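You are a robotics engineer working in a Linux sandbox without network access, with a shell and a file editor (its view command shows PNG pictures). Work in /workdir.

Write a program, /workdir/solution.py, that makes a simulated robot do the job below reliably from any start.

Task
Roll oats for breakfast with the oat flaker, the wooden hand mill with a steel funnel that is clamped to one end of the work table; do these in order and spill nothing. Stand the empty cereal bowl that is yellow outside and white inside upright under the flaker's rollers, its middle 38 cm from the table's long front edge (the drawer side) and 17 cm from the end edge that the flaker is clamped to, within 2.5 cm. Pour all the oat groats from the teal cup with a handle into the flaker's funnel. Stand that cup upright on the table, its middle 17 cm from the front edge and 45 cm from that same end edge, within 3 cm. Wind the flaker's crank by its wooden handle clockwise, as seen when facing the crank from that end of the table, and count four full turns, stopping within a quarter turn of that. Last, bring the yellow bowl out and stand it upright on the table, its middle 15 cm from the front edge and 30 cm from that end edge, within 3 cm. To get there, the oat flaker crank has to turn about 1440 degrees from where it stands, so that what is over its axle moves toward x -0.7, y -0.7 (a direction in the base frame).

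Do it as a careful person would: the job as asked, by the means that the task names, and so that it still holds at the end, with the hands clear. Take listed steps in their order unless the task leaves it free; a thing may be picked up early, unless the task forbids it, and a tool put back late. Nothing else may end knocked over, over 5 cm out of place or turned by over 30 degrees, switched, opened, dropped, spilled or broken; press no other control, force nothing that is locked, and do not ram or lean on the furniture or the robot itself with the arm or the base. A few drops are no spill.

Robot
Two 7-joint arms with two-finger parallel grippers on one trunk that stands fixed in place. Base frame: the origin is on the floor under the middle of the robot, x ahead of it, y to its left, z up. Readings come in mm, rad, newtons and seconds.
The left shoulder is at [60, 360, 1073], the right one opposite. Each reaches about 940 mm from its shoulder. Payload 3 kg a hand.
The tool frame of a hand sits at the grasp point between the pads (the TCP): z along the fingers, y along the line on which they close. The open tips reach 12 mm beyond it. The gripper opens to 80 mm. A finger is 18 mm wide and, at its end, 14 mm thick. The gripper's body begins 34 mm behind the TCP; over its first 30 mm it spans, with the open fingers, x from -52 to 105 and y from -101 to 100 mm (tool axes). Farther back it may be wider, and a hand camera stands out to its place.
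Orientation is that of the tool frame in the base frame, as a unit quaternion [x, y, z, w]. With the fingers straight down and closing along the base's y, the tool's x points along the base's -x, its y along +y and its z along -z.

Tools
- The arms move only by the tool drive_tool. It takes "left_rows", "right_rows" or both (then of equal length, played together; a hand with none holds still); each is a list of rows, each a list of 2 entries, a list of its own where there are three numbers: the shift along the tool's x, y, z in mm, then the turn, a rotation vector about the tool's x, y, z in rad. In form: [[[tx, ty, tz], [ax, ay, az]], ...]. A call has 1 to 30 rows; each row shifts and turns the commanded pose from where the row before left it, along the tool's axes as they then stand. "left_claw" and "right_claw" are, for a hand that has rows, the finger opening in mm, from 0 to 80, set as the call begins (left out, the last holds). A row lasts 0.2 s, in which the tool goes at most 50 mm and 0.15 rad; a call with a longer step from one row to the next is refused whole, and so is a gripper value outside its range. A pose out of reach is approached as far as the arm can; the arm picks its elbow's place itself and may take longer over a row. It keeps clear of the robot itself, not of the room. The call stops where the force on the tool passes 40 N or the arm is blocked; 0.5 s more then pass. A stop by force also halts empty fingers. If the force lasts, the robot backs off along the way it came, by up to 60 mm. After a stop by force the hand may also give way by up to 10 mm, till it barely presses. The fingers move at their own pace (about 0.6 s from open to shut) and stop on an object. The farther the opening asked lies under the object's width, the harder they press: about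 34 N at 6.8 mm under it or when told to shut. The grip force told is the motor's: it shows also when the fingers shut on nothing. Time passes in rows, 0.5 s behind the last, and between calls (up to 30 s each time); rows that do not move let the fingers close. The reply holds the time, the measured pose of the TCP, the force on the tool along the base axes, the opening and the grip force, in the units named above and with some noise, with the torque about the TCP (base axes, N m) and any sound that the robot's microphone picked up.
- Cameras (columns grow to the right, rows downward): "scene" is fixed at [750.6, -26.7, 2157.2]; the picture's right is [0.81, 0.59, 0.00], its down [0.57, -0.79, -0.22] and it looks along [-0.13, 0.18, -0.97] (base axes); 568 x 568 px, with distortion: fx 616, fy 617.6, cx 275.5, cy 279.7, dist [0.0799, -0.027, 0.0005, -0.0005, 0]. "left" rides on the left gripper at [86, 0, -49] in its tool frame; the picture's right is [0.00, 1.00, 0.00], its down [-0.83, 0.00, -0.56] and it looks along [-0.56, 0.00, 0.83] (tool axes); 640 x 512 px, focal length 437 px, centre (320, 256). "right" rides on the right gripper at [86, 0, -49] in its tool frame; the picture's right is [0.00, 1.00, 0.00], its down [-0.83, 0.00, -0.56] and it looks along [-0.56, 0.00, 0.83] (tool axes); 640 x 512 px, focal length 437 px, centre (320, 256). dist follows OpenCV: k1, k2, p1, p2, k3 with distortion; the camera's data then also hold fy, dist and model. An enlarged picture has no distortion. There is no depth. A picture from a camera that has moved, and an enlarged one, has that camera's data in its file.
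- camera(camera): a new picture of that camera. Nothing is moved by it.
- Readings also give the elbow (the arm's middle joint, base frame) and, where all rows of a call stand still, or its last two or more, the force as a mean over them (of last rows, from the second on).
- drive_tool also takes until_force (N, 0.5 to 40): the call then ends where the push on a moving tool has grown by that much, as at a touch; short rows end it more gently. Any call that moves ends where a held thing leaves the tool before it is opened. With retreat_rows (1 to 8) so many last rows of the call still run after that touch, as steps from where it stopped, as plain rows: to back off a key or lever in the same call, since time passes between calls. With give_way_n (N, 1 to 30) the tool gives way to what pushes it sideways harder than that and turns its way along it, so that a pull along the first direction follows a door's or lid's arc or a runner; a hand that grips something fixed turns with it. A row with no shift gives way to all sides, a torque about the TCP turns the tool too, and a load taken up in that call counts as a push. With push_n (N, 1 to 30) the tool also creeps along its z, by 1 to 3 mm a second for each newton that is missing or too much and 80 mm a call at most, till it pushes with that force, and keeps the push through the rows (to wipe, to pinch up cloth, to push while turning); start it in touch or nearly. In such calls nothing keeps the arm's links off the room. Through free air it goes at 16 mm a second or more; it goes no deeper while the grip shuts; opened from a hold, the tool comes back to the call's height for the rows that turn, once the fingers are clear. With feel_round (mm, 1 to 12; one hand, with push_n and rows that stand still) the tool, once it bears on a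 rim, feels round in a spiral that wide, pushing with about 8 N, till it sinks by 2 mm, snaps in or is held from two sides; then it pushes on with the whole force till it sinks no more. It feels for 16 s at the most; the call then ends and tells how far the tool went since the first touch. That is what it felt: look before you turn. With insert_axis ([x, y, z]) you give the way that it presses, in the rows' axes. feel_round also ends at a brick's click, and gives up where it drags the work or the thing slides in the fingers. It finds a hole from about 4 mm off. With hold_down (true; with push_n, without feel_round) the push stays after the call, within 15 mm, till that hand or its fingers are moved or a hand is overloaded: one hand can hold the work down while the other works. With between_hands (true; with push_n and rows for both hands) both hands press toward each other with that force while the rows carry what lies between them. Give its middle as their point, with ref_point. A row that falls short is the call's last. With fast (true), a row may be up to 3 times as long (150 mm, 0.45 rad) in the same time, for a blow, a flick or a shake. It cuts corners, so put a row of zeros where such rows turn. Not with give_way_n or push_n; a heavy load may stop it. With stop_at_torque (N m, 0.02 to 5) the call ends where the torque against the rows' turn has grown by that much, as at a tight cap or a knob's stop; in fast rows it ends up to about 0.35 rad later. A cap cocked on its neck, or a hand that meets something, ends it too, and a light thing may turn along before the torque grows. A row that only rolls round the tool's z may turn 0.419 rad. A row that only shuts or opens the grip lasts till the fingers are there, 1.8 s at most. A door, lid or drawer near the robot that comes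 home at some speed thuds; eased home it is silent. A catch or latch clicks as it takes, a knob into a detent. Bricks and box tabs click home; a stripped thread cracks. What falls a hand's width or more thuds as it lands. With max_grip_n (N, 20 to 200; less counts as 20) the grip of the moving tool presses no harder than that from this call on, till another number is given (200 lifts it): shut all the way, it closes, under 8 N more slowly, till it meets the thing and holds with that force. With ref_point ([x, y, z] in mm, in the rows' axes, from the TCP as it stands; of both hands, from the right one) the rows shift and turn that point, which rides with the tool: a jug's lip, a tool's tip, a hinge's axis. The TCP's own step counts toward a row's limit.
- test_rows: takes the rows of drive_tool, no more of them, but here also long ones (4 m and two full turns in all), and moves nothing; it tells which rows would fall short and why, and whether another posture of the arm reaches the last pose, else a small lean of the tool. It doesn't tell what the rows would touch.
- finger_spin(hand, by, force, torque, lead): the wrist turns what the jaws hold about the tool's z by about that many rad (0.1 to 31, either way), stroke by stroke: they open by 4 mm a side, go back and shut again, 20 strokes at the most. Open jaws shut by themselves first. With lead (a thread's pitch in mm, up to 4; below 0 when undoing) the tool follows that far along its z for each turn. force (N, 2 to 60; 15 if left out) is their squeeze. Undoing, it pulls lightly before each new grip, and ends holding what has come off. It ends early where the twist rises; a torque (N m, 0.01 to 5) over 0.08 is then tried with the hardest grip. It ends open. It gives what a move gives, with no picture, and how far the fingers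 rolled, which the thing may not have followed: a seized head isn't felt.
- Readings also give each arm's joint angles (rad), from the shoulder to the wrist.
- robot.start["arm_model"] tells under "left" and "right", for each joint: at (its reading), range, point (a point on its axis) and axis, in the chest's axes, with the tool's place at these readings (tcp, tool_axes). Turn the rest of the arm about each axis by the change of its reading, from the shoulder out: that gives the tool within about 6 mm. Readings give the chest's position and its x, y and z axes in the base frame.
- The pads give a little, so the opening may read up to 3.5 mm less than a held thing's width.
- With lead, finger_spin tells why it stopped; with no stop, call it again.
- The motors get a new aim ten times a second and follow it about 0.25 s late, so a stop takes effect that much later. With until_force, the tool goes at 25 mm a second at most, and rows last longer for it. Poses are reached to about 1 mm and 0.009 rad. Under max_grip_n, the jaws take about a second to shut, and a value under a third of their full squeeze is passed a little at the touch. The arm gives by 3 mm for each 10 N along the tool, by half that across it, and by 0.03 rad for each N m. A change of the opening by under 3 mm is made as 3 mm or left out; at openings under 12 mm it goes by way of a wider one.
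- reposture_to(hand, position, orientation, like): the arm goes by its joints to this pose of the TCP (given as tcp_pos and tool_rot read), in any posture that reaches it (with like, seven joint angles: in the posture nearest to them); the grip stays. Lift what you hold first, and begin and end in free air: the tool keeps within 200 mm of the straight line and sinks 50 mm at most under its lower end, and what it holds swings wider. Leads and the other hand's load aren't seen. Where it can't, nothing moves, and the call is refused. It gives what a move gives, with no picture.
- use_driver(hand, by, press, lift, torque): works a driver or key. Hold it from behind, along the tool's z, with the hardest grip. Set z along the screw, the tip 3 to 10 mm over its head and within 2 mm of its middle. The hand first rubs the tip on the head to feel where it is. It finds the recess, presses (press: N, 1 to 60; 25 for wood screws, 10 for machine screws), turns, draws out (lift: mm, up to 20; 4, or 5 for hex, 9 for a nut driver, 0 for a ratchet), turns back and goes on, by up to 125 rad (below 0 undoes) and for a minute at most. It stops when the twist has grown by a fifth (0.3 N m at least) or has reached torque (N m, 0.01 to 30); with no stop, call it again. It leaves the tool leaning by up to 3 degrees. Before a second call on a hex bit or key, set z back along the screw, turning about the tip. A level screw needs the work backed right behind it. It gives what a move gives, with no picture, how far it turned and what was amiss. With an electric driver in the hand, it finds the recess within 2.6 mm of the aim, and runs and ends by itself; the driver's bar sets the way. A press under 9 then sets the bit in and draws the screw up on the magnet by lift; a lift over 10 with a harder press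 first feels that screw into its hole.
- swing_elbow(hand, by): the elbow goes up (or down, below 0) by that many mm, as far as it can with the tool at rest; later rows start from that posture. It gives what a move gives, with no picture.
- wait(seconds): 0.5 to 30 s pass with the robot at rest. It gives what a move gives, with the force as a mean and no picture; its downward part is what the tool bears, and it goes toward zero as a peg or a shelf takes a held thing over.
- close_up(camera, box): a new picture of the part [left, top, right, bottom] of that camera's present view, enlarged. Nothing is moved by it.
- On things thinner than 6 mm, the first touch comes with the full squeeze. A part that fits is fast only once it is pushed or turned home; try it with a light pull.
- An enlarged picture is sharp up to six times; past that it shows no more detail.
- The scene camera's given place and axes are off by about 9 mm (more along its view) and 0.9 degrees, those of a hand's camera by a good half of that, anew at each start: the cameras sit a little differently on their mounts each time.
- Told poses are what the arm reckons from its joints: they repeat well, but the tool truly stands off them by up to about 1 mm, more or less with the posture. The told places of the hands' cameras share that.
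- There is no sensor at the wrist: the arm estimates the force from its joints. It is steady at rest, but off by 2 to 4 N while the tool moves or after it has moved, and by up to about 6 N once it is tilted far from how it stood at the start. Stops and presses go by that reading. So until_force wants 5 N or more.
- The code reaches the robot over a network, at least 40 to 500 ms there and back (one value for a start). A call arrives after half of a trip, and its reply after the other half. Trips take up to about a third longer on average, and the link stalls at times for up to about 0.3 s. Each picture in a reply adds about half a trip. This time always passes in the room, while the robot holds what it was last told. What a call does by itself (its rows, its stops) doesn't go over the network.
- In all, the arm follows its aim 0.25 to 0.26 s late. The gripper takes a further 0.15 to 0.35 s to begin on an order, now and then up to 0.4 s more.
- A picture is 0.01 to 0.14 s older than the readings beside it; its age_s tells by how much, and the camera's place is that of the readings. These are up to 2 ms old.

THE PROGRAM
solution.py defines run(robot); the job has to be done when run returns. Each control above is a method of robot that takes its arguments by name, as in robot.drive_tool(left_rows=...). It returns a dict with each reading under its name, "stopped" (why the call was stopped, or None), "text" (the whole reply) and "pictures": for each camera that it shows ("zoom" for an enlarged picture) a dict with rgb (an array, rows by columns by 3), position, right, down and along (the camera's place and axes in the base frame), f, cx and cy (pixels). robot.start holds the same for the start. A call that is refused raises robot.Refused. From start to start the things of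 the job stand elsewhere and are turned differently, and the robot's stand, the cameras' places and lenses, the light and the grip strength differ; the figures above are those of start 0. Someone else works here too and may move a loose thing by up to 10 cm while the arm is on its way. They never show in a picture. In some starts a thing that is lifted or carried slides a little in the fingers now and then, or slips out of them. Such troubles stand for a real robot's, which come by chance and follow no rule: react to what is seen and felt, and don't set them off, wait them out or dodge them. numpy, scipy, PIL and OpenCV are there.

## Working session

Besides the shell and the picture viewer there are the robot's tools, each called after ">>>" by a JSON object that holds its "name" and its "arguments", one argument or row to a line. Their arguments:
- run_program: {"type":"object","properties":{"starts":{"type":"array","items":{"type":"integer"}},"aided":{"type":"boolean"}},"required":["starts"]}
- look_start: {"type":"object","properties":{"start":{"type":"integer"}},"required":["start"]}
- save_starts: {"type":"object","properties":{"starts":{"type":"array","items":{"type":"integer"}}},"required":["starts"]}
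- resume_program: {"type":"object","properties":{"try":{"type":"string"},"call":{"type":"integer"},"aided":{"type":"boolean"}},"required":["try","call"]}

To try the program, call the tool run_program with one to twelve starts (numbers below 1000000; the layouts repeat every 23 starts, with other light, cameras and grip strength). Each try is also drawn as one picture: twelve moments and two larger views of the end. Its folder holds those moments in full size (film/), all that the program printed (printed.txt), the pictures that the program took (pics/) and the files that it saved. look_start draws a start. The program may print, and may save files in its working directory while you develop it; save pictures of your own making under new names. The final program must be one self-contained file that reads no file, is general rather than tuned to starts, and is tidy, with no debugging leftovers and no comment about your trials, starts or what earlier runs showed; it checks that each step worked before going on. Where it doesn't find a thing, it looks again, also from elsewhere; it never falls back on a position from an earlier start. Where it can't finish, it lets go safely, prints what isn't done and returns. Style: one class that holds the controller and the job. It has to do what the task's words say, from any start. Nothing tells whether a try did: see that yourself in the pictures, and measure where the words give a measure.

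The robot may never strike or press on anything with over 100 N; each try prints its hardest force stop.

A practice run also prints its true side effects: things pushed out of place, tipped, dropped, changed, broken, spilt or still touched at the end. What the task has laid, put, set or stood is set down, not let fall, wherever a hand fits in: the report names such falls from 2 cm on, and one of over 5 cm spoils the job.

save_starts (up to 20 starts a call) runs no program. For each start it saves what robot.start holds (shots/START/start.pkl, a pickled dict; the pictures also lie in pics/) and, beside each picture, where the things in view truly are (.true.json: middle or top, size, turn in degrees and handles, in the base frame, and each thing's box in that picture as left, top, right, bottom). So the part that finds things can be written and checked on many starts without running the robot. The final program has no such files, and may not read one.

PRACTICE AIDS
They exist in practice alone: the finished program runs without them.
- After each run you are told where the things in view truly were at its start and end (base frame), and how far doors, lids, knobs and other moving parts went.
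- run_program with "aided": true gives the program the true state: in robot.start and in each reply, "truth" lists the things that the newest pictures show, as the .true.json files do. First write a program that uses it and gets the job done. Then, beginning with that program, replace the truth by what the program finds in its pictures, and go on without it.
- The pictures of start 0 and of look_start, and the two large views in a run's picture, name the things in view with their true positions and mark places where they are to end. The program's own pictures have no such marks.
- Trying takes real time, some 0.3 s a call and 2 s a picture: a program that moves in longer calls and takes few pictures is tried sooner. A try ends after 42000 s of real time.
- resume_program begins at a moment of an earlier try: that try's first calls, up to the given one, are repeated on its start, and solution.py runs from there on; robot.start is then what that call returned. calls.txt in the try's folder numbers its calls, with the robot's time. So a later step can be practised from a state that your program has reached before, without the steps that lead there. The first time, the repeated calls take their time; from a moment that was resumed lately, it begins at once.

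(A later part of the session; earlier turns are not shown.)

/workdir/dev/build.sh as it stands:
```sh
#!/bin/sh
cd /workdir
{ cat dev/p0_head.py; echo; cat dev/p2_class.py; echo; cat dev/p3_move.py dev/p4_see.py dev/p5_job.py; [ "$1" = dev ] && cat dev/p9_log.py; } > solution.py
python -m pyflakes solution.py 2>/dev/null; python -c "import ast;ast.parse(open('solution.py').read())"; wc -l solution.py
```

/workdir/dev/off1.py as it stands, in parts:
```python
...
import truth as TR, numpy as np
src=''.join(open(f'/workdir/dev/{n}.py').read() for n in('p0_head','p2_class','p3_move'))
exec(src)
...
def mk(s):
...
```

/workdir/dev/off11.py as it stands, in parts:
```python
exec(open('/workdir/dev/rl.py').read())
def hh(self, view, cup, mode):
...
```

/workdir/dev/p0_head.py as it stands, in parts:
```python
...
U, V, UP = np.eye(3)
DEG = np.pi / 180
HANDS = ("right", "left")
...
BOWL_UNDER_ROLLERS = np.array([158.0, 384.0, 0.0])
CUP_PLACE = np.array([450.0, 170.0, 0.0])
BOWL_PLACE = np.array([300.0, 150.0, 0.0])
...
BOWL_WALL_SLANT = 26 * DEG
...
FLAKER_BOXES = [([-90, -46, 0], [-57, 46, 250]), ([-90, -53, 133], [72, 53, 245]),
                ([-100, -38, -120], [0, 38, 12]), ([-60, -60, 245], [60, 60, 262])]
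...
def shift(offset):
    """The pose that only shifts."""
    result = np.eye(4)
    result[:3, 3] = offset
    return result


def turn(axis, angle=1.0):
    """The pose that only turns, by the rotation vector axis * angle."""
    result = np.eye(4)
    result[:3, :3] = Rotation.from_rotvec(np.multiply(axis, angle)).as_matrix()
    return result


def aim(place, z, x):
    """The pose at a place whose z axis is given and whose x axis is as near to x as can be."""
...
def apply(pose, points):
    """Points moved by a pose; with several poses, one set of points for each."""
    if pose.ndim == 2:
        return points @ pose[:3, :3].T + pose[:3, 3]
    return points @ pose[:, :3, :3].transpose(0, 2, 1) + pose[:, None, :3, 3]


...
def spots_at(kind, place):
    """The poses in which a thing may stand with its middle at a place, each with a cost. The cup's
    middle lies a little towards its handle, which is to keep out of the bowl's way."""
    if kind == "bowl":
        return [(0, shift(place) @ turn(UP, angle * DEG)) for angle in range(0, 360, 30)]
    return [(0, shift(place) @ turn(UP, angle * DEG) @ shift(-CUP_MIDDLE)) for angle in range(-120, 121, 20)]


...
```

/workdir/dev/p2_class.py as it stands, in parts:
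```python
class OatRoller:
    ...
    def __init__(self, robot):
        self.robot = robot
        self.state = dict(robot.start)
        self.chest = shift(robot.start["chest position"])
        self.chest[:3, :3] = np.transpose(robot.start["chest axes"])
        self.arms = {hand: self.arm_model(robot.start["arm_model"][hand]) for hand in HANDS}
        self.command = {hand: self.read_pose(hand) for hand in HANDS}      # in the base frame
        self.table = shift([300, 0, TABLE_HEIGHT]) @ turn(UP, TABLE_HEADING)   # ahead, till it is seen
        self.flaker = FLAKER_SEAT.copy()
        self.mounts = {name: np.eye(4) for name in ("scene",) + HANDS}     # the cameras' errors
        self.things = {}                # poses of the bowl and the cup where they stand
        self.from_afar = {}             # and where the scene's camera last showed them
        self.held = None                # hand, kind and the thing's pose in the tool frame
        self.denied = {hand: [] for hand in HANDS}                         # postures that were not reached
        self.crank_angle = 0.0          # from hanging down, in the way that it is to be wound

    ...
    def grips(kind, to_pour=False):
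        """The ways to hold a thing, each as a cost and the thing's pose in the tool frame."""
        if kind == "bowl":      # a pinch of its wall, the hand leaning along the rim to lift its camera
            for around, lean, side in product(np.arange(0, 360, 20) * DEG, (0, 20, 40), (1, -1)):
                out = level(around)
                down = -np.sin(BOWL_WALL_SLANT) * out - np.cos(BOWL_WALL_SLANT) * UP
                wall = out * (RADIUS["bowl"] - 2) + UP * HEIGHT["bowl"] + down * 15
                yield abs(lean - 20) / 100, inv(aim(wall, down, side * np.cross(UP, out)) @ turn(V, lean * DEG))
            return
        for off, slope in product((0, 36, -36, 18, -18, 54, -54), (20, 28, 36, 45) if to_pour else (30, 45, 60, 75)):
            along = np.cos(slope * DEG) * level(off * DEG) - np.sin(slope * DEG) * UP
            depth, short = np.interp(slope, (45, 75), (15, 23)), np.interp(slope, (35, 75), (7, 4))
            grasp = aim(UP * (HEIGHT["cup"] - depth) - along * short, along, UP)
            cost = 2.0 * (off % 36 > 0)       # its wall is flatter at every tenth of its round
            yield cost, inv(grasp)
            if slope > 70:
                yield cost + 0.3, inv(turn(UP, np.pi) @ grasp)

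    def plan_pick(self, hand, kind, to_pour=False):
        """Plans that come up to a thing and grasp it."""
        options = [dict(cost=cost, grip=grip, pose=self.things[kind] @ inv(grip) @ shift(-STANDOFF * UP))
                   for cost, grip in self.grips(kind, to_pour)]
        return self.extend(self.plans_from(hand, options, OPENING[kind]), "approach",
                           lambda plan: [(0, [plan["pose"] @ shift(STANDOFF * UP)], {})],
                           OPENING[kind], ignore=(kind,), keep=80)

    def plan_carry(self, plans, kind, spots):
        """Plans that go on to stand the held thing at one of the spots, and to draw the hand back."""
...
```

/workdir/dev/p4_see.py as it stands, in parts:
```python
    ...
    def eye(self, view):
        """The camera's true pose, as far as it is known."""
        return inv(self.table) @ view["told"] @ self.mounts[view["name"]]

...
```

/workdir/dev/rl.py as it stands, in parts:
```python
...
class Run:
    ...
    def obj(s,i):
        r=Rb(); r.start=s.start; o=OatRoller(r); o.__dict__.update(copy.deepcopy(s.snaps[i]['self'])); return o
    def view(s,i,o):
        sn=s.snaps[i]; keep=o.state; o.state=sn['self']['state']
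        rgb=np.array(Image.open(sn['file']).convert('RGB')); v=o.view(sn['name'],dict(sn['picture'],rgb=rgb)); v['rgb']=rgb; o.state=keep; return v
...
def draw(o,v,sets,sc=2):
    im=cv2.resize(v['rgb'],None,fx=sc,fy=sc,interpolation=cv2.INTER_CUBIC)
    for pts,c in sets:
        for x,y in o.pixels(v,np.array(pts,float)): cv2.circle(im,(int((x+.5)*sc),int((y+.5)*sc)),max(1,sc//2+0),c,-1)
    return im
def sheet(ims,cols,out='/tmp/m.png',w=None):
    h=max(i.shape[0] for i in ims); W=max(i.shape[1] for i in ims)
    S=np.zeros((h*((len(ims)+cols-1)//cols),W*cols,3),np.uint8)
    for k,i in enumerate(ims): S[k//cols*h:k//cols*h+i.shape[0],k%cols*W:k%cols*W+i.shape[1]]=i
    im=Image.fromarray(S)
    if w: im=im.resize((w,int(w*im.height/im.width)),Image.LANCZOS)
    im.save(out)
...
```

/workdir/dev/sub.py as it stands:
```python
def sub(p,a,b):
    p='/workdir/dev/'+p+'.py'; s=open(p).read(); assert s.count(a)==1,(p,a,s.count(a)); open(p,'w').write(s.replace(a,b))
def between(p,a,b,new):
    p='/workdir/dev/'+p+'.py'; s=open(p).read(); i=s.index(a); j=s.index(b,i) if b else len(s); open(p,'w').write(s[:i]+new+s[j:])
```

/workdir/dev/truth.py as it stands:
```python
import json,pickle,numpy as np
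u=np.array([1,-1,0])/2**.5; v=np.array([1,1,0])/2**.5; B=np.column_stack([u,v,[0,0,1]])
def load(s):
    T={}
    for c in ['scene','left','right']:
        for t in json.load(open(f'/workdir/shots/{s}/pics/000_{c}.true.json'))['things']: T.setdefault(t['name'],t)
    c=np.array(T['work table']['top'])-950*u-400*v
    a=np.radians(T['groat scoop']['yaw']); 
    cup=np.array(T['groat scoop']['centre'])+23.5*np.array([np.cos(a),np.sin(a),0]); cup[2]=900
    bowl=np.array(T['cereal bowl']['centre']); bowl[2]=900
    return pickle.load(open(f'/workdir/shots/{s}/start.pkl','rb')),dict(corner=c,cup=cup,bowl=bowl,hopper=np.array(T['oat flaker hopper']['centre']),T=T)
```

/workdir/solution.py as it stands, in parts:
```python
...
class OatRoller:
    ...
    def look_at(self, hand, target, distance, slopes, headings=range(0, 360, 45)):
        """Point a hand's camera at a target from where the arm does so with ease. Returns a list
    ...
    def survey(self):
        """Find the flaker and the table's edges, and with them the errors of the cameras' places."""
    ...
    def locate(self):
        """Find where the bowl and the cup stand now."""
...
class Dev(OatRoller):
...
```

```bash
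cd /workdir; cat > /tmp/e.py <<'E'
exec(open('/workdir/dev/sub.py').read())
sub('p2_class','product(np.arange(0, 360, 20) * DEG, (0, 20, 40), (1, -1))','product(np.arange(0, 360, 10) * DEG, (20, 40, 50), (1, -1))')
sub('p2_class','yield abs(lean - 20) / 100,','yield abs(lean - 40) / 50,')
sub('p2_class','OPENING[kind], ignore=(kind,), keep=80)','OPENING[kind], ignore=(kind,), keep=150 if kind == "bowl" else 80)')
sub('p2_class','# a pinch of its wall, the hand leaning along the rim to lift its camera','# a pinch of its wall, the hand leaning along the rim to keep off the flaker')
E
python /tmp/e.py; cat > dev/off12.py <<'E'
import sys; A=sys.argv[1:]; sys.argv=sys.argv[:1]
exec(open('/workdir/dev/off1.py').read())
def desc(p):
    if not p: return '      -       '
    p=p[0]; T=inv(p['grip']); lean=np.arcsin(T[2,0]/np.cos(BOWL_WALL_SLANT))/DEG
    return '%.2f lean%2.0f z%3.0f'%(p['cost'],lean,(p['carry'][1]@p['grip'])[2,3])
for s in map(int,A):
    o=mk(s); out=f'{s:2d}'; b=o.things['bowl']; c0=o.things['cup']
    for h in HANDS:
        t=time.time(); o.things['bowl']=b; o.things['cup']=c0
        out+=f' | {h} in '+desc(o.plan_carry(o.plan_pick(h,'bowl'),'bowl',spots_at('bowl',BOWL_UNDER_ROLLERS)))+' %.0fs'%(time.time()-t)
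        o.things['cup']=shift(CUP_PLACE)@turn(UP,90*DEG)
        for off in ([0,0,0],[-6,3,0]):
            o.things['bowl']=shift(BOWL_UNDER_ROLLERS+off)@turn(UP,off[1]*DEG)
            out+=' out '+desc(o.plan_carry(o.plan_pick(h,'bowl'),'bowl',spots_at('bowl',BOWL_PLACE)))
    print(out,flush=True)
E
export OMP_NUM_THREADS=1; (timeout 560 python dev/off12.py 0 1 2 3 4 5 6 7 8 9 10 11 > /tmp/o1a.txt 2>&1 &  timeout 560 python dev/off12.py 12 13 14 15 16 17 18 19 20 21 22 > /tmp/o1b.txt 2>&1; wait); cat /tmp/o1a.txt /tmp/o1b.txt
```

```text
 0 | right in 2.32 lean50 z 35 4s out 3.29 lean50 z 35 out       -        | left in 2.29 lean50 z 35 4s out 3.19 lean50 z 35 out       -       
 1 | right in 1.64 lean40 z 35 3s out 1.54 lean50 z 35 out 1.92 lean50 z 35 | left in 1.36 lean40 z 35 4s out 2.14 lean50 z 35 out 2.87 lean50 z 35
 2 | right in 1.43 lean40 z 35 3s out 1.57 lean50 z 35 out 1.93 lean50 z 35 | left in 2.28 lean50 z 35 3s out 3.18 lean50 z 35 out       -       
 3 | right in       -        3s out 1.52 lean50 z 35 out 1.90 lean50 z 35 | left in 2.28 lean50 z 35 3s out 3.20 lean50 z 35 out       -       
 4 | right in 1.49 lean40 z 35 4s out 2.16 lean50 z 35 out 2.89 lean50 z 35 | left in       -        3s out       -        out       -       
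 5 | right in 1.21 lean40 z 35 4s out 1.52 lean50 z 35 out 1.90 lean50 z 35 | left in 2.32 lean40 z 35 4s out 3.20 lean50 z 35 out       -       
 6 | right in 1.24 lean40 z 35 4s out 1.57 lean50 z 35 out 1.96 lean50 z 35 | left in       -        3s out       -        out       -       
 7 | right in 1.21 lean40 z 35 4s out 1.54 lean50 z 35 out 1.92 lean50 z 35 | left in 1.46 lean40 z 35 4s out 2.14 lean50 z 35 out 2.87 lean50 z 35
 8 | right in 1.69 lean40 z 35 4s out 1.54 lean50 z 35 out 1.92 lean50 z 35 | left in 1.57 lean40 z 35 4s out 2.14 lean50 z 35 out 2.87 lean50 z 35
 9 | right in 2.59 lean40 z 35 3s out 1.54 lean50 z 35 out 1.92 lean50 z 35 | left in 2.33 lean40 z 35 4s out 2.14 lean50 z 35 out 2.87 lean50 z 35
10 | right in 1.41 lean40 z 35 4s out 2.16 lean50 z 35 out 2.89 lean50 z 35 | left in       -        4s out       -        out       -       
11 | right in 1.42 lean40 z 35 3s out 1.54 lean50 z 35 out 1.91 lean50 z 35 | left in       -        3s out       -        out       -       
12 | right in 1.04 lean50 z 35 4s out 1.59 lean50 z 35 out 1.98 lean50 z 35 | left in       -        4s out       -        out       -       
13 | right in 1.21 lean40 z 35 4s out 1.54 lean50 z 35 out 1.92 lean50 z 35 | left in 1.46 lean40 z 35 3s out 2.14 lean50 z 35 out 2.87 lean50 z 35
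14 | right in 2.24 lean40 z 35 3s out 2.37 lean50 z 35 out 3.67 lean50 z 35 | left in 1.59 lean40 z 35 3s out 2.18 lean50 z 35 out 3.19 lean50 z 35
15 | right in 1.82 lean40 z 35 3s out 1.56 lean50 z 35 out 1.91 lean50 z 35 | left in 1.80 lean40 z 35 4s out 2.20 lean50 z 35 out 3.02 lean50 z 35
16 | right in 1.23 lean40 z 35 4s out 1.60 lean50 z 35 out 1.96 lean50 z 35 | left in 1.44 lean40 z 35 4s out 2.14 lean50 z 35 out 2.88 lean50 z 35
17 | right in 1.03 lean50 z 35 3s out 1.54 lean50 z 35 out 1.92 lean50 z 35 | left in 1.46 lean40 z 35 4s out 2.14 lean50 z 35 out 2.87 lean50 z 35
18 | right in 1.01 lean50 z 35 4s out 1.62 lean50 z 35 out 2.07 lean50 z 35 | left in 2.23 lean40 z 35 4s out 3.16 lean50 z 35 out       -       
19 | right in 1.03 lean50 z 35 4s out 1.59 lean50 z 35 out 1.98 lean50 z 35 | left in       -        4s out       -        out       -       
20 | right in 1.05 lean50 z 35 4s out 1.62 lean50 z 35 out 2.07 lean50 z 35 | left in 2.21 lean40 z 35 4s out 3.16 lean50 z 35 out       -       
21 | right in 1.28 lean40 z 35 4s out 1.57 lean50 z 35 out 1.93 lean50 z 35 | left in 2.31 lean40 z 35 4s out 3.18 lean50 z 35 out       -       
22 | right in 2.52 lean40 z 35 3s out 1.54 lean50 z 35 out 1.91 lean50 z 35 | left in       -        3s out       -        out       -       
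```

```bash
cd /workdir; cat > /tmp/a.py <<'E'
exec(open('/workdir/dev/rl.py').read())
def edges(box):
    lo,hi=np.array(box,float); P=[]
    for ax in range(3):
        for a,b in product((0,1),(0,1)):
            p=lo.copy(); o=[i for i in range(3) if i!=ax]; p[o[0]]=(lo,hi)[a][o[0]]; p[o[1]]=(lo,hi)[b][o[1]]
            for t in np.linspace(0,1,60): q=p.copy(); q[ax]=lo[ax]+t*(hi[ax]-lo[ax]); P.append(q)
    return np.array(P)
cands=[]
for d in sorted(glob.glob('/workdir/runs/01[023]_*')):
    R=Run(d)
    for i,sn in enumerate(R.snaps):
        if sn['name']=='scene' or i<11: continue
        o=R.obj(i); pic=sn['picture']; E=inv(o.table)@aim(pic['position'],np.array(pic['along']),np.array(pic['right']))
        c=apply(inv(E),o.flaker+[60,-53,140])
        if c[2]>80 and abs(c[0]/c[2])<0.45 and abs(c[1]/c[2])<0.35 and E[0,3]>120 and E[2,3]<330: cands.append((c[2],d,i))
cands.sort(); print(len(cands),[(int(a),b[-11:],c) for a,b,c in cands[:12]])
ims=[]
for _,d,i in cands[::max(1,len(cands)//4)][:4]:
    R=Run(d); o=R.obj(i); v=R.view(i,o); ims.append(draw(o,v,[(o.flaker+edges(FLAKER_BOXES[1]),(255,0,0))],2))
sheet(ims,2,w=1800)
E
OMP_NUM_THREADS=1 python /tmp/a.py
```

```text
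0 []Traceback (most recent call last):
  File "/tmp/a.py", line 21, in <module>
    sheet(ims,2,w=1800)
    ~~~~~^^^^^^^^^^^^^^
  File "<string>", line 31, in sheet
ValueError: max() iterable argument is empty
```

```bash
cd /workdir; cat dev/p8_survey.py; cat > dev/p8_head.py <<'E'
def _r(s):
    s.survey(); s.locate()
    for slopes, heads in (((5, 12, 20), (90,)), ((10, 20, 30), (135, 150)), ((15, 25, 35), (170, 180)), ((80, 90), (90, 180))):
        s.look_at('right', s.flaker + [40, 0, 180], 300, slopes, heads)
Dev.run = _r
E
sh dev/build.sh dev; cat dev/p8_head.py >> solution.py
```

```text
def _run(self):
    self.survey(); self.locate()
    for hand, kind in (('right', 'bowl'), ('right', 'cup'), ('left', 'bowl')):
        for v in self.look_at(hand, self.things[kind][:3, 3] + UP * 60, 200, (50, 70)):
            self.sight(v, kind, self.things[kind], 130)
        if kind != 'bowl': self.rest()
    self.see_crank()
    print({k: np.r_[m[:3, 3], Rotation.from_matrix(m[:3, :3]).as_rotvec() / DEG] for k, m in self.mounts.items()})
Dev.run = _run
1394 solution.py
```

>>> {"name": "run_program", "arguments": {
  "starts": [1],
  "aided": true
}}

```text
start 1: the program ran to its end; ended at 37 s after 31 calls; force stops 0; side effects: none; picture: runs/014_start1/film.png
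truly, at the start (base frame, mm): cereal bowl middle [422.0, -84.0, 930.0], turned 42.0 degrees; work table top [1188.0, -438.0, 900.0], turned -45.0 degrees; groat scoop middle [521.0, -164.0, 935.0], turned -135.0 degrees; oat flaker hopper middle [573.0, 177.0, 1171.0], turned -135.0 degrees; oat flaker crank middle [475.0, 273.0, 1014.0], turned to 0.0 degrees (shut 0.0, open 360.0)
truly, at the end (base frame, mm): cereal bowl middle [422.0, -84.0, 930.0], turned 42.0 degrees; groat scoop middle [521.0, -164.0, 935.0], turned -135.0 degrees; oat flaker hopper middle [573.0, 177.0, 1171.0], turned -135.0 degrees; oat flaker crank middle [475.0, 273.0, 1014.0], turned to 0.0 degrees (shut 0.0, open 360.0); porridge bowl middle [723.0, 281.0, 931.0], turned -57.0 degrees; juice glass middle [834.0, 57.0, 945.0], turned -135.0 degrees
truly, parts that move: oat flaker crank turns from 0 (shut) to 360 (open) degrees: 0 at the start, 0 to 0 on the way, 0 at the end
```

```bash
cd /workdir; sh dev/build.sh dev; cat > /tmp/a.py <<'E'
exec(open('/workdir/dev/rl.py').read())
def edges(box):
    lo,hi=np.array(box,float); P=[]
    for ax in range(3):
        for a,b in product((0,1),(0,1)):
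            p=lo.copy(); o=[i for i in range(3) if i!=ax]; p[o[0]]=(lo,hi)[a][o[0]]; p[o[1]]=(lo,hi)[b][o[1]]
            for t in np.linspace(0,1,40): q=p.copy(); q[ax]=lo[ax]+t*(hi[ax]-lo[ax]); P.append(q)
    return np.array(P)
R=Run('014_start1'); ims=[]
for i in range(len(R.snaps))[-4:]:
    if R.snaps[i]['name']!='right': continue
    o=R.obj(i); v=R.view(i,o); ims.append(draw(o,v,[(o.flaker+edges(FLAKER_BOXES[1]),(255,0,0))],2)); print(i,o.eye(v)[:3,3])
sheet(ims,2,w=2000)
E
OMP_NUM_THREADS=1 python /tmp/a.py
```

```text
1394 solution.py
12 [128.1 120.5 277.1]
13 [322.6 207.9 276.7]
14 [355.7 365.3 353.1]
15 [112.1 402.4 474. ]
```

View /tmp/m.png

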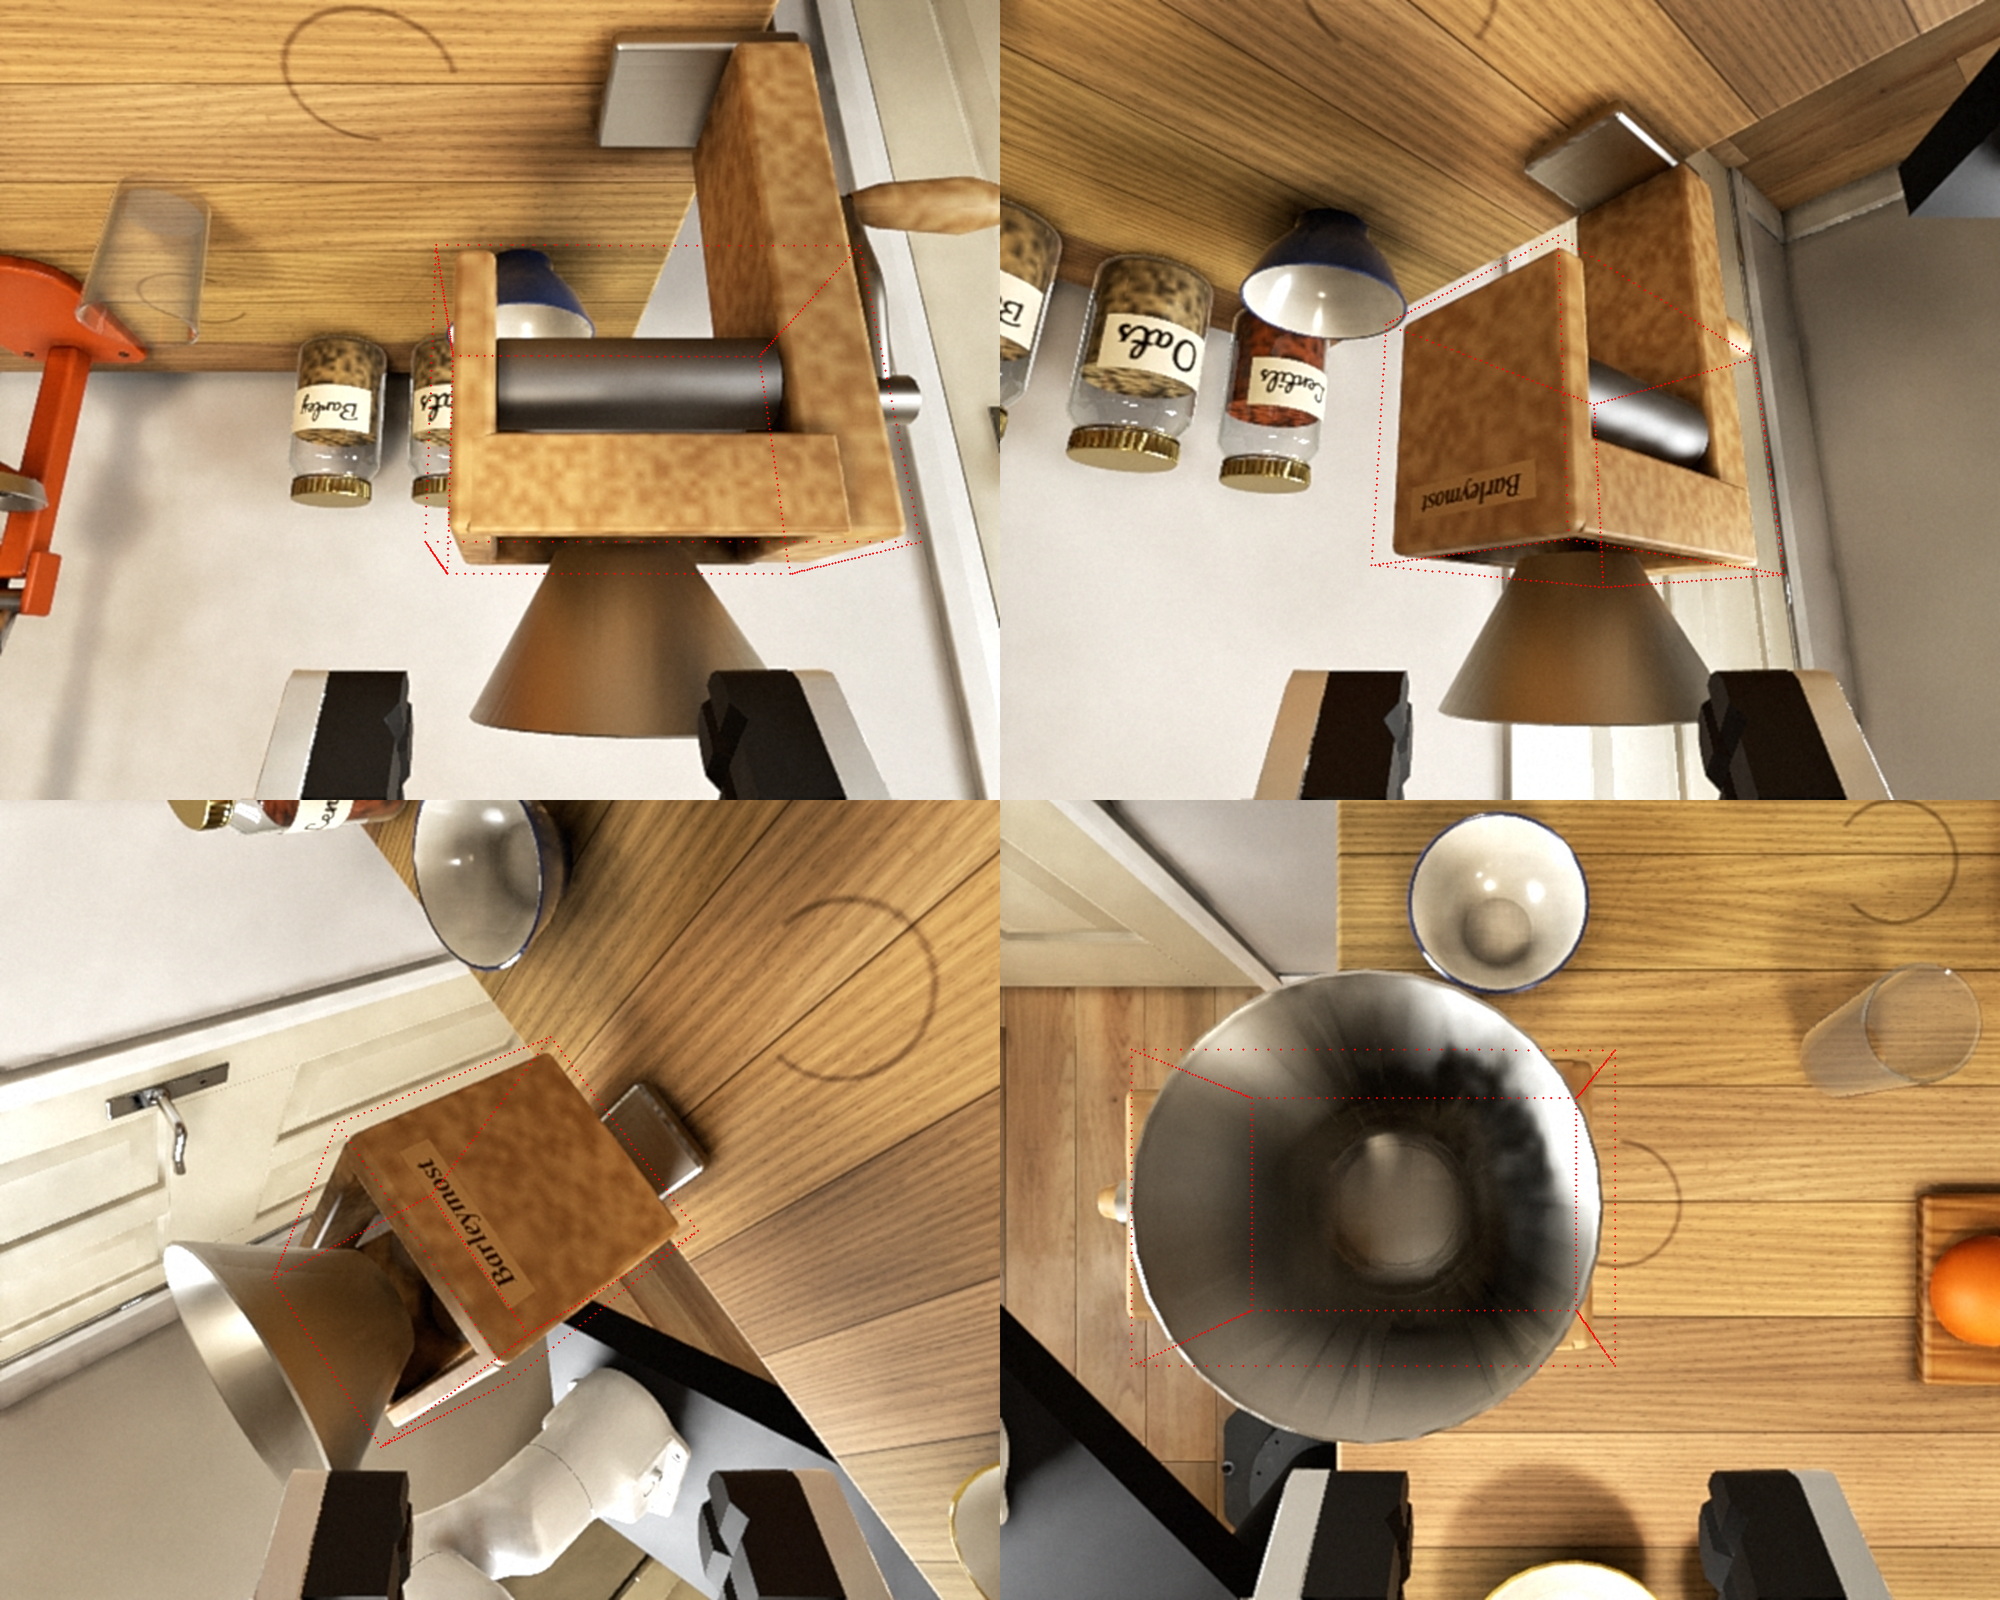

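```bash
cd /workdir; ls dev; wc -l dev/p*.py; cat dev/build.sh; cat dev/p0_head.py
```

```text
base.py
brief.py
build.sh
e1.py
e2.py
e3.py
e4.py
fing.py
kin.py
m2.py
m3.py
meas.py
mont.py
ns.py
off1.py
off10.py
off11.py
off12.py
off2.py
off3.py
off4.py
off5.py
off6.py
off7.py
off8.py
off9.py
p0_head.py
p2_class.py
p3_move.py
p4_see.py
p5_job.py
p8_head.py
p8_nowind.py
p8_room.py
p8_survey.py
p9_log.py
rl.py
sub.py
truth.py
  195 dev/p0_head.py
  351 dev/p2_class.py
  111 dev/p3_move.py
  263 dev/p4_see.py
  348 dev/p5_job.py
    5 dev/p8_head.py
    2 dev/p8_nowind.py
   13 dev/p8_room.py
   10 dev/p8_survey.py
  124 dev/p9_log.py
 1422 total
#!/bin/sh
cd /workdir
{ cat dev/p0_head.py; echo; cat dev/p2_class.py; echo; cat dev/p3_move.py dev/p4_see.py dev/p5_job.py; [ "$1" = dev ] && cat dev/p9_log.py; } > solution.py
python -m pyflakes solution.py 2>/dev/null; python -c "import ast;ast.parse(open('solution.py').read())"; wc -l solution.py
"""Roll oats with the oat flaker: bowl under it, pour, set the cup down, crank, bowl out.

Lengths are in mm. Unless said otherwise, places are in the table's frame: its origin is the
corner of the top where the front edge meets the flaker's end, u runs along the front edge,
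v towards the back and z up. A pose is a 4 x 4 matrix.
"""
from itertools import chain, product

import cv2
import numpy as np
from numpy.linalg import inv, norm
from scipy.optimize import least_squares
from scipy.spatial.transform import Rotation

U, V, UP = np.eye(3)
DEG = np.pi / 180
HANDS = ("right", "left")

# The job.
# The flakes fall where the rim of a bowl at (170, 380) is, so half of that place's tolerance is
# spent on standing the bowl nearer to the rollers.
BOWL_UNDER_ROLLERS = np.array([158.0, 384.0, 0.0])
CUP_PLACE = np.array([450.0, 170.0, 0.0])
BOWL_PLACE = np.array([300.0, 150.0, 0.0])
CRANK_TURNS = 4
TABLE_HEADING = -45 * DEG           # of u, about: over the axle the crank is to move along -v

# Sizes of the things. The flaker's are taken from the point of the table under its funnel.
TABLE_HEIGHT, TABLE_THICKNESS = 900.0, 44.0
FLAKER_SEAT = np.array([80.0, 400.0, 0.0])
FUNNEL_RADIUS, FUNNEL_TOP = 59.0, 302.0
CRANK_CENTRE = np.array([-160.0, 0.0, 175.0])       # of the circle that the handle's middle runs on
CRANK_RADIUS = 100.0
HUB_FACE, HUB_RADIUS = np.array([-125.0, 0.0, 174.0]), 11.8
RADIUS = {"bowl": 70.7, "cup": 34.3}
HEIGHT = {"bowl": 59.5, "cup": 70.0}
BOWL_WHITE, CUP_MOUTH = 68.5, 31.5                   # radii inside the rims
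BOWL_WALL_SLANT = 26 * DEG
CUP_MIDDLE = np.array([10.0, 0.0, 0.0])              # between its axis and the middle of its outline
CUP_HANDLE = np.array([[42, 0, 60], [56, 0, 60], [68, 0, 56], [74, 0, 44], [71, 0, 30],
                       [58, 0, 20], [42, 0, 15]], float)

# Obstacles, as low corner and high corner.
FLAKER_BOXES = [([-90, -46, 0], [-57, 46, 250]), ([-90, -53, 133], [72, 53, 245]),
                ([-100, -38, -120], [0, 38, 12]), ([-60, -60, 245], [60, 60, 262])]
TABLE_BOX = ([0, 0, -900], [1900, 800, 0])
ROOM_BOXES = [([395, 270, 0], [1900, 500, 55]),          # the table's middle and back, with other things
              ([0, 490, 0], [1900, 800, 130]), ([0, 640, 0], [400, 800, 220]),
              ([400, 560, 0], [1900, 800, 600]),
              ([20, 570, 600], [1900, 800, 1500]), ([220, 620, 470], [1900, 800, 600]),    # the shelves
              ([-2000, 800, -900], [2000, 900, 1500]),   # the wall
              ([-2000, 745, 0], [-80, 800, 250]),        # the door's handle
              ([-2000, -2000, -900], [2000, 800, -160])]   # all that is as low as the robot's trunk
WORK_MIDDLE = np.array([300.0, 200.0, 0.0])              # of the free part of the table
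FREE_PLACES = [np.array([u, v, 0.0]) for u in (120, 210, 300) for v in (105, 195)]

# The hand, in its tool frame. The balls cover the left one; the right one is its mirror image.
CAMERA = np.array([[0, -0.8268, -0.5625, 86], [1, 0, 0, 0], [0, -0.5625, 0.8268, -49], [0, 0, 0, 1]])
PAD_SIDE, PAD_THICKNESS, PAD_HEEL, PAD_TIP = 8.0, 9.8, -4.0, 11.3
HAND_BALLS = np.array(
    [[0, y, -55, 22] for y in range(-80, 81, 20)] + [[0, y, -72, 31] for y in (-60, -30, 0, 30, 60)]
    + [[x, y, z, 9] for x in (-11, 11) for y in (-93, 93) for z in (-42, -64, -86)]
    + [[-35, 0, -52, 20], [-35, 0, -72, 20], [93, 0, -57, 24], [55, 0, -75, 12]]
    + [[0, 60, -125, 34], [-15, -60, -95, 14], [-15, -88, -95, 12]]
    + [[0, 0, z, 52] for z in (-135, -180, -235)], float)

# Planning.
CARRY_HEIGHT = 35.0
STANDOFF = 100.0
MIN_CLEARANCE, GOOD_CLEARANCE = 6.0, 35.0
ROUTES = ((0, CARRY_HEIGHT, 0), (0.2, CARRY_HEIGHT, 80), (0.2, CARRY_HEIGHT, -80),
          (2.5, 110, 0))                                 # cost, height and bend of a carry
OPENING = {"bowl": 36.0, "cup": 80.0, "crank": 50.0}
WIDTH = {"bowl": 7.0, "cup": 67.0, "crank": 27.0}        # between the fingers that hold it
LIP_SHORT = 15.0                                         # of the funnel's middle
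POUR_TILT = 125 * DEG
MOST_SLIDE = 7.0                                         # of a cup that is still poured from
STROKE = 60 * DEG
EASY = 4.0                                               # the cost of a plan that is good enough
ATTEMPTS = 7
REST = np.array([-0.25, -0.6, 0, 1.7, 0, 2.0, -0.6])     # drawn in and turned outwards, the hand high
STILL = [[0, 0, 0], [0, 0, 0]]


def shift(offset):
    """The pose that only shifts."""
    result = np.eye(4)
    result[:3, 3] = offset
    return result


def turn(axis, angle=1.0):
    """The pose that only turns, by the rotation vector axis * angle."""
    result = np.eye(4)
    result[:3, :3] = Rotation.from_rotvec(np.multiply(axis, angle)).as_matrix()
    return result


def aim(place, z, x):
    """The pose at a place whose z axis is given and whose x axis is as near to x as can be."""
    z = z / norm(z)
    x = x - z * (x @ z)
    x = x / norm(x)
    result = shift(place)
    result[:3, :3] = np.column_stack([x, np.cross(z, x), z])
    return result


def apply(pose, points):
    """Points moved by a pose; with several poses, one set of points for each."""
    if pose.ndim == 2:
        return points @ pose[:3, :3].T + pose[:3, 3]
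    return points @ pose[:, :3, :3].transpose(0, 2, 1) + pose[:, None, :3, 3]


def level(angle):
    """Level unit vectors with these headings."""
    return np.stack([np.cos(angle), np.sin(angle), np.zeros_like(angle, float)], -1)


def heading(vector):
    return np.arctan2(vector[1], vector[0])


def wrap(angle):
    return (angle + np.pi) % (2 * np.pi) - np.pi


def apart(kind, pose, other):
    """How far two poses of a standing thing differ: in place, or for the cup at its handle."""
    spin = abs(wrap(heading(pose[:, 0]) - heading(other[:, 0]))) if kind == "cup" else 0
    return max(norm((pose - other)[:3, 3]), 50 * spin)


def upright(pose):
    """The pose stood upright on the table, with its place and heading kept."""
    return shift(pose[:3, 3] * [1, 1, 0]) @ turn(UP, heading(pose[:, 0]))


def steps_between(starts, ends, step, swing):
    """Poses along the straight ways from starts to ends, in equally many steps for all."""
    spin = Rotation.from_matrix(starts[:, :3, :3].transpose(0, 2, 1) @ ends[:, :3, :3]).as_rotvec()
    travel = ends[:, :3, 3] - starts[:, :3, 3]
    count = int(np.ceil(max(norm(travel, axis=1).max() / step, norm(spin, axis=1).max() / swing, 1)))
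    each = Rotation.from_rotvec(spin / count).as_matrix()
    poses = starts
    for _ in range(count):
        poses = poses.copy()
        poses[:, :3, :3] = poses[:, :3, :3] @ each
        poses[:, :3, 3] += travel / count
        yield poses


def grid(reach, step, dimensions=2):
    """Offsets within reach, evenly spaced over the first two or all three axes."""
    line = np.arange(-int(reach / step), int(reach / step) + 1) * step
    return np.stack(np.meshgrid(line, line, line if dimensions == 3 else [0.0]), -1).reshape(-1, 3)


def share(scores, least):
    """The mean of the scores that are not NaN, counting at least the share least of them all."""
    return np.nansum(scores, -1) / np.maximum(np.isfinite(scores).sum(-1), least * scores.shape[-1])


def smooth_round(scores):
    """Scores for angles all round, each evened out with its neighbours."""
    return np.convolve(np.tile(scores, 3), np.hanning(9) / 4, "same")[len(scores):-len(scores)]


def spots_at(kind, place):
    """The poses in which a thing may stand with its middle at a place, each with a cost. The cup's
    middle lies a little towards its handle, which is to keep out of the bowl's way."""
    if kind == "bowl":
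        return [(0, shift(place) @ turn(UP, angle * DEG)) for angle in range(0, 360, 30)]
    return [(0, shift(place) @ turn(UP, angle * DEG) @ shift(-CUP_MIDDLE)) for angle in range(-120, 121, 20)]


def lifting_way(low, high):
    """Poses of the cup on its way from the table to a pose over the funnel, round the flaker's head."""
    away = (low - high)[:3, 3] * [1, 1, 0]
    spin = wrap(heading(high[:, 0]) - heading(low[:, 0]))
    beside = high[:3, 3] + away * min(1, 190 / max(norm(away), 1))
    return [shift(UP * max(low[2, 3], 90)) @ upright(low),
            shift(beside) @ turn(UP, heading(low[:, 0]) + 0.8 * spin), high]


def thing_balls(kind):
    """Balls (middle, radius) that cover the bowl's or the cup's outline, in its own frame."""
    ring = level(np.arange(12) * 30 * DEG)
    rim = np.c_[ring * (RADIUS[kind] - 3) + UP * (HEIGHT[kind] - 3), np.full(12, 5)]
    foot = np.c_[ring[::2] * 26 + UP * 5, np.full(6, 6)]
    if kind == "bowl":
        return np.vstack([rim, foot, np.c_[ring * 50 + UP * 28, np.full(12, 6)]])
    return np.vstack([rim, foot, np.c_[CUP_HANDLE, np.full(len(CUP_HANDLE), 7)]])
```

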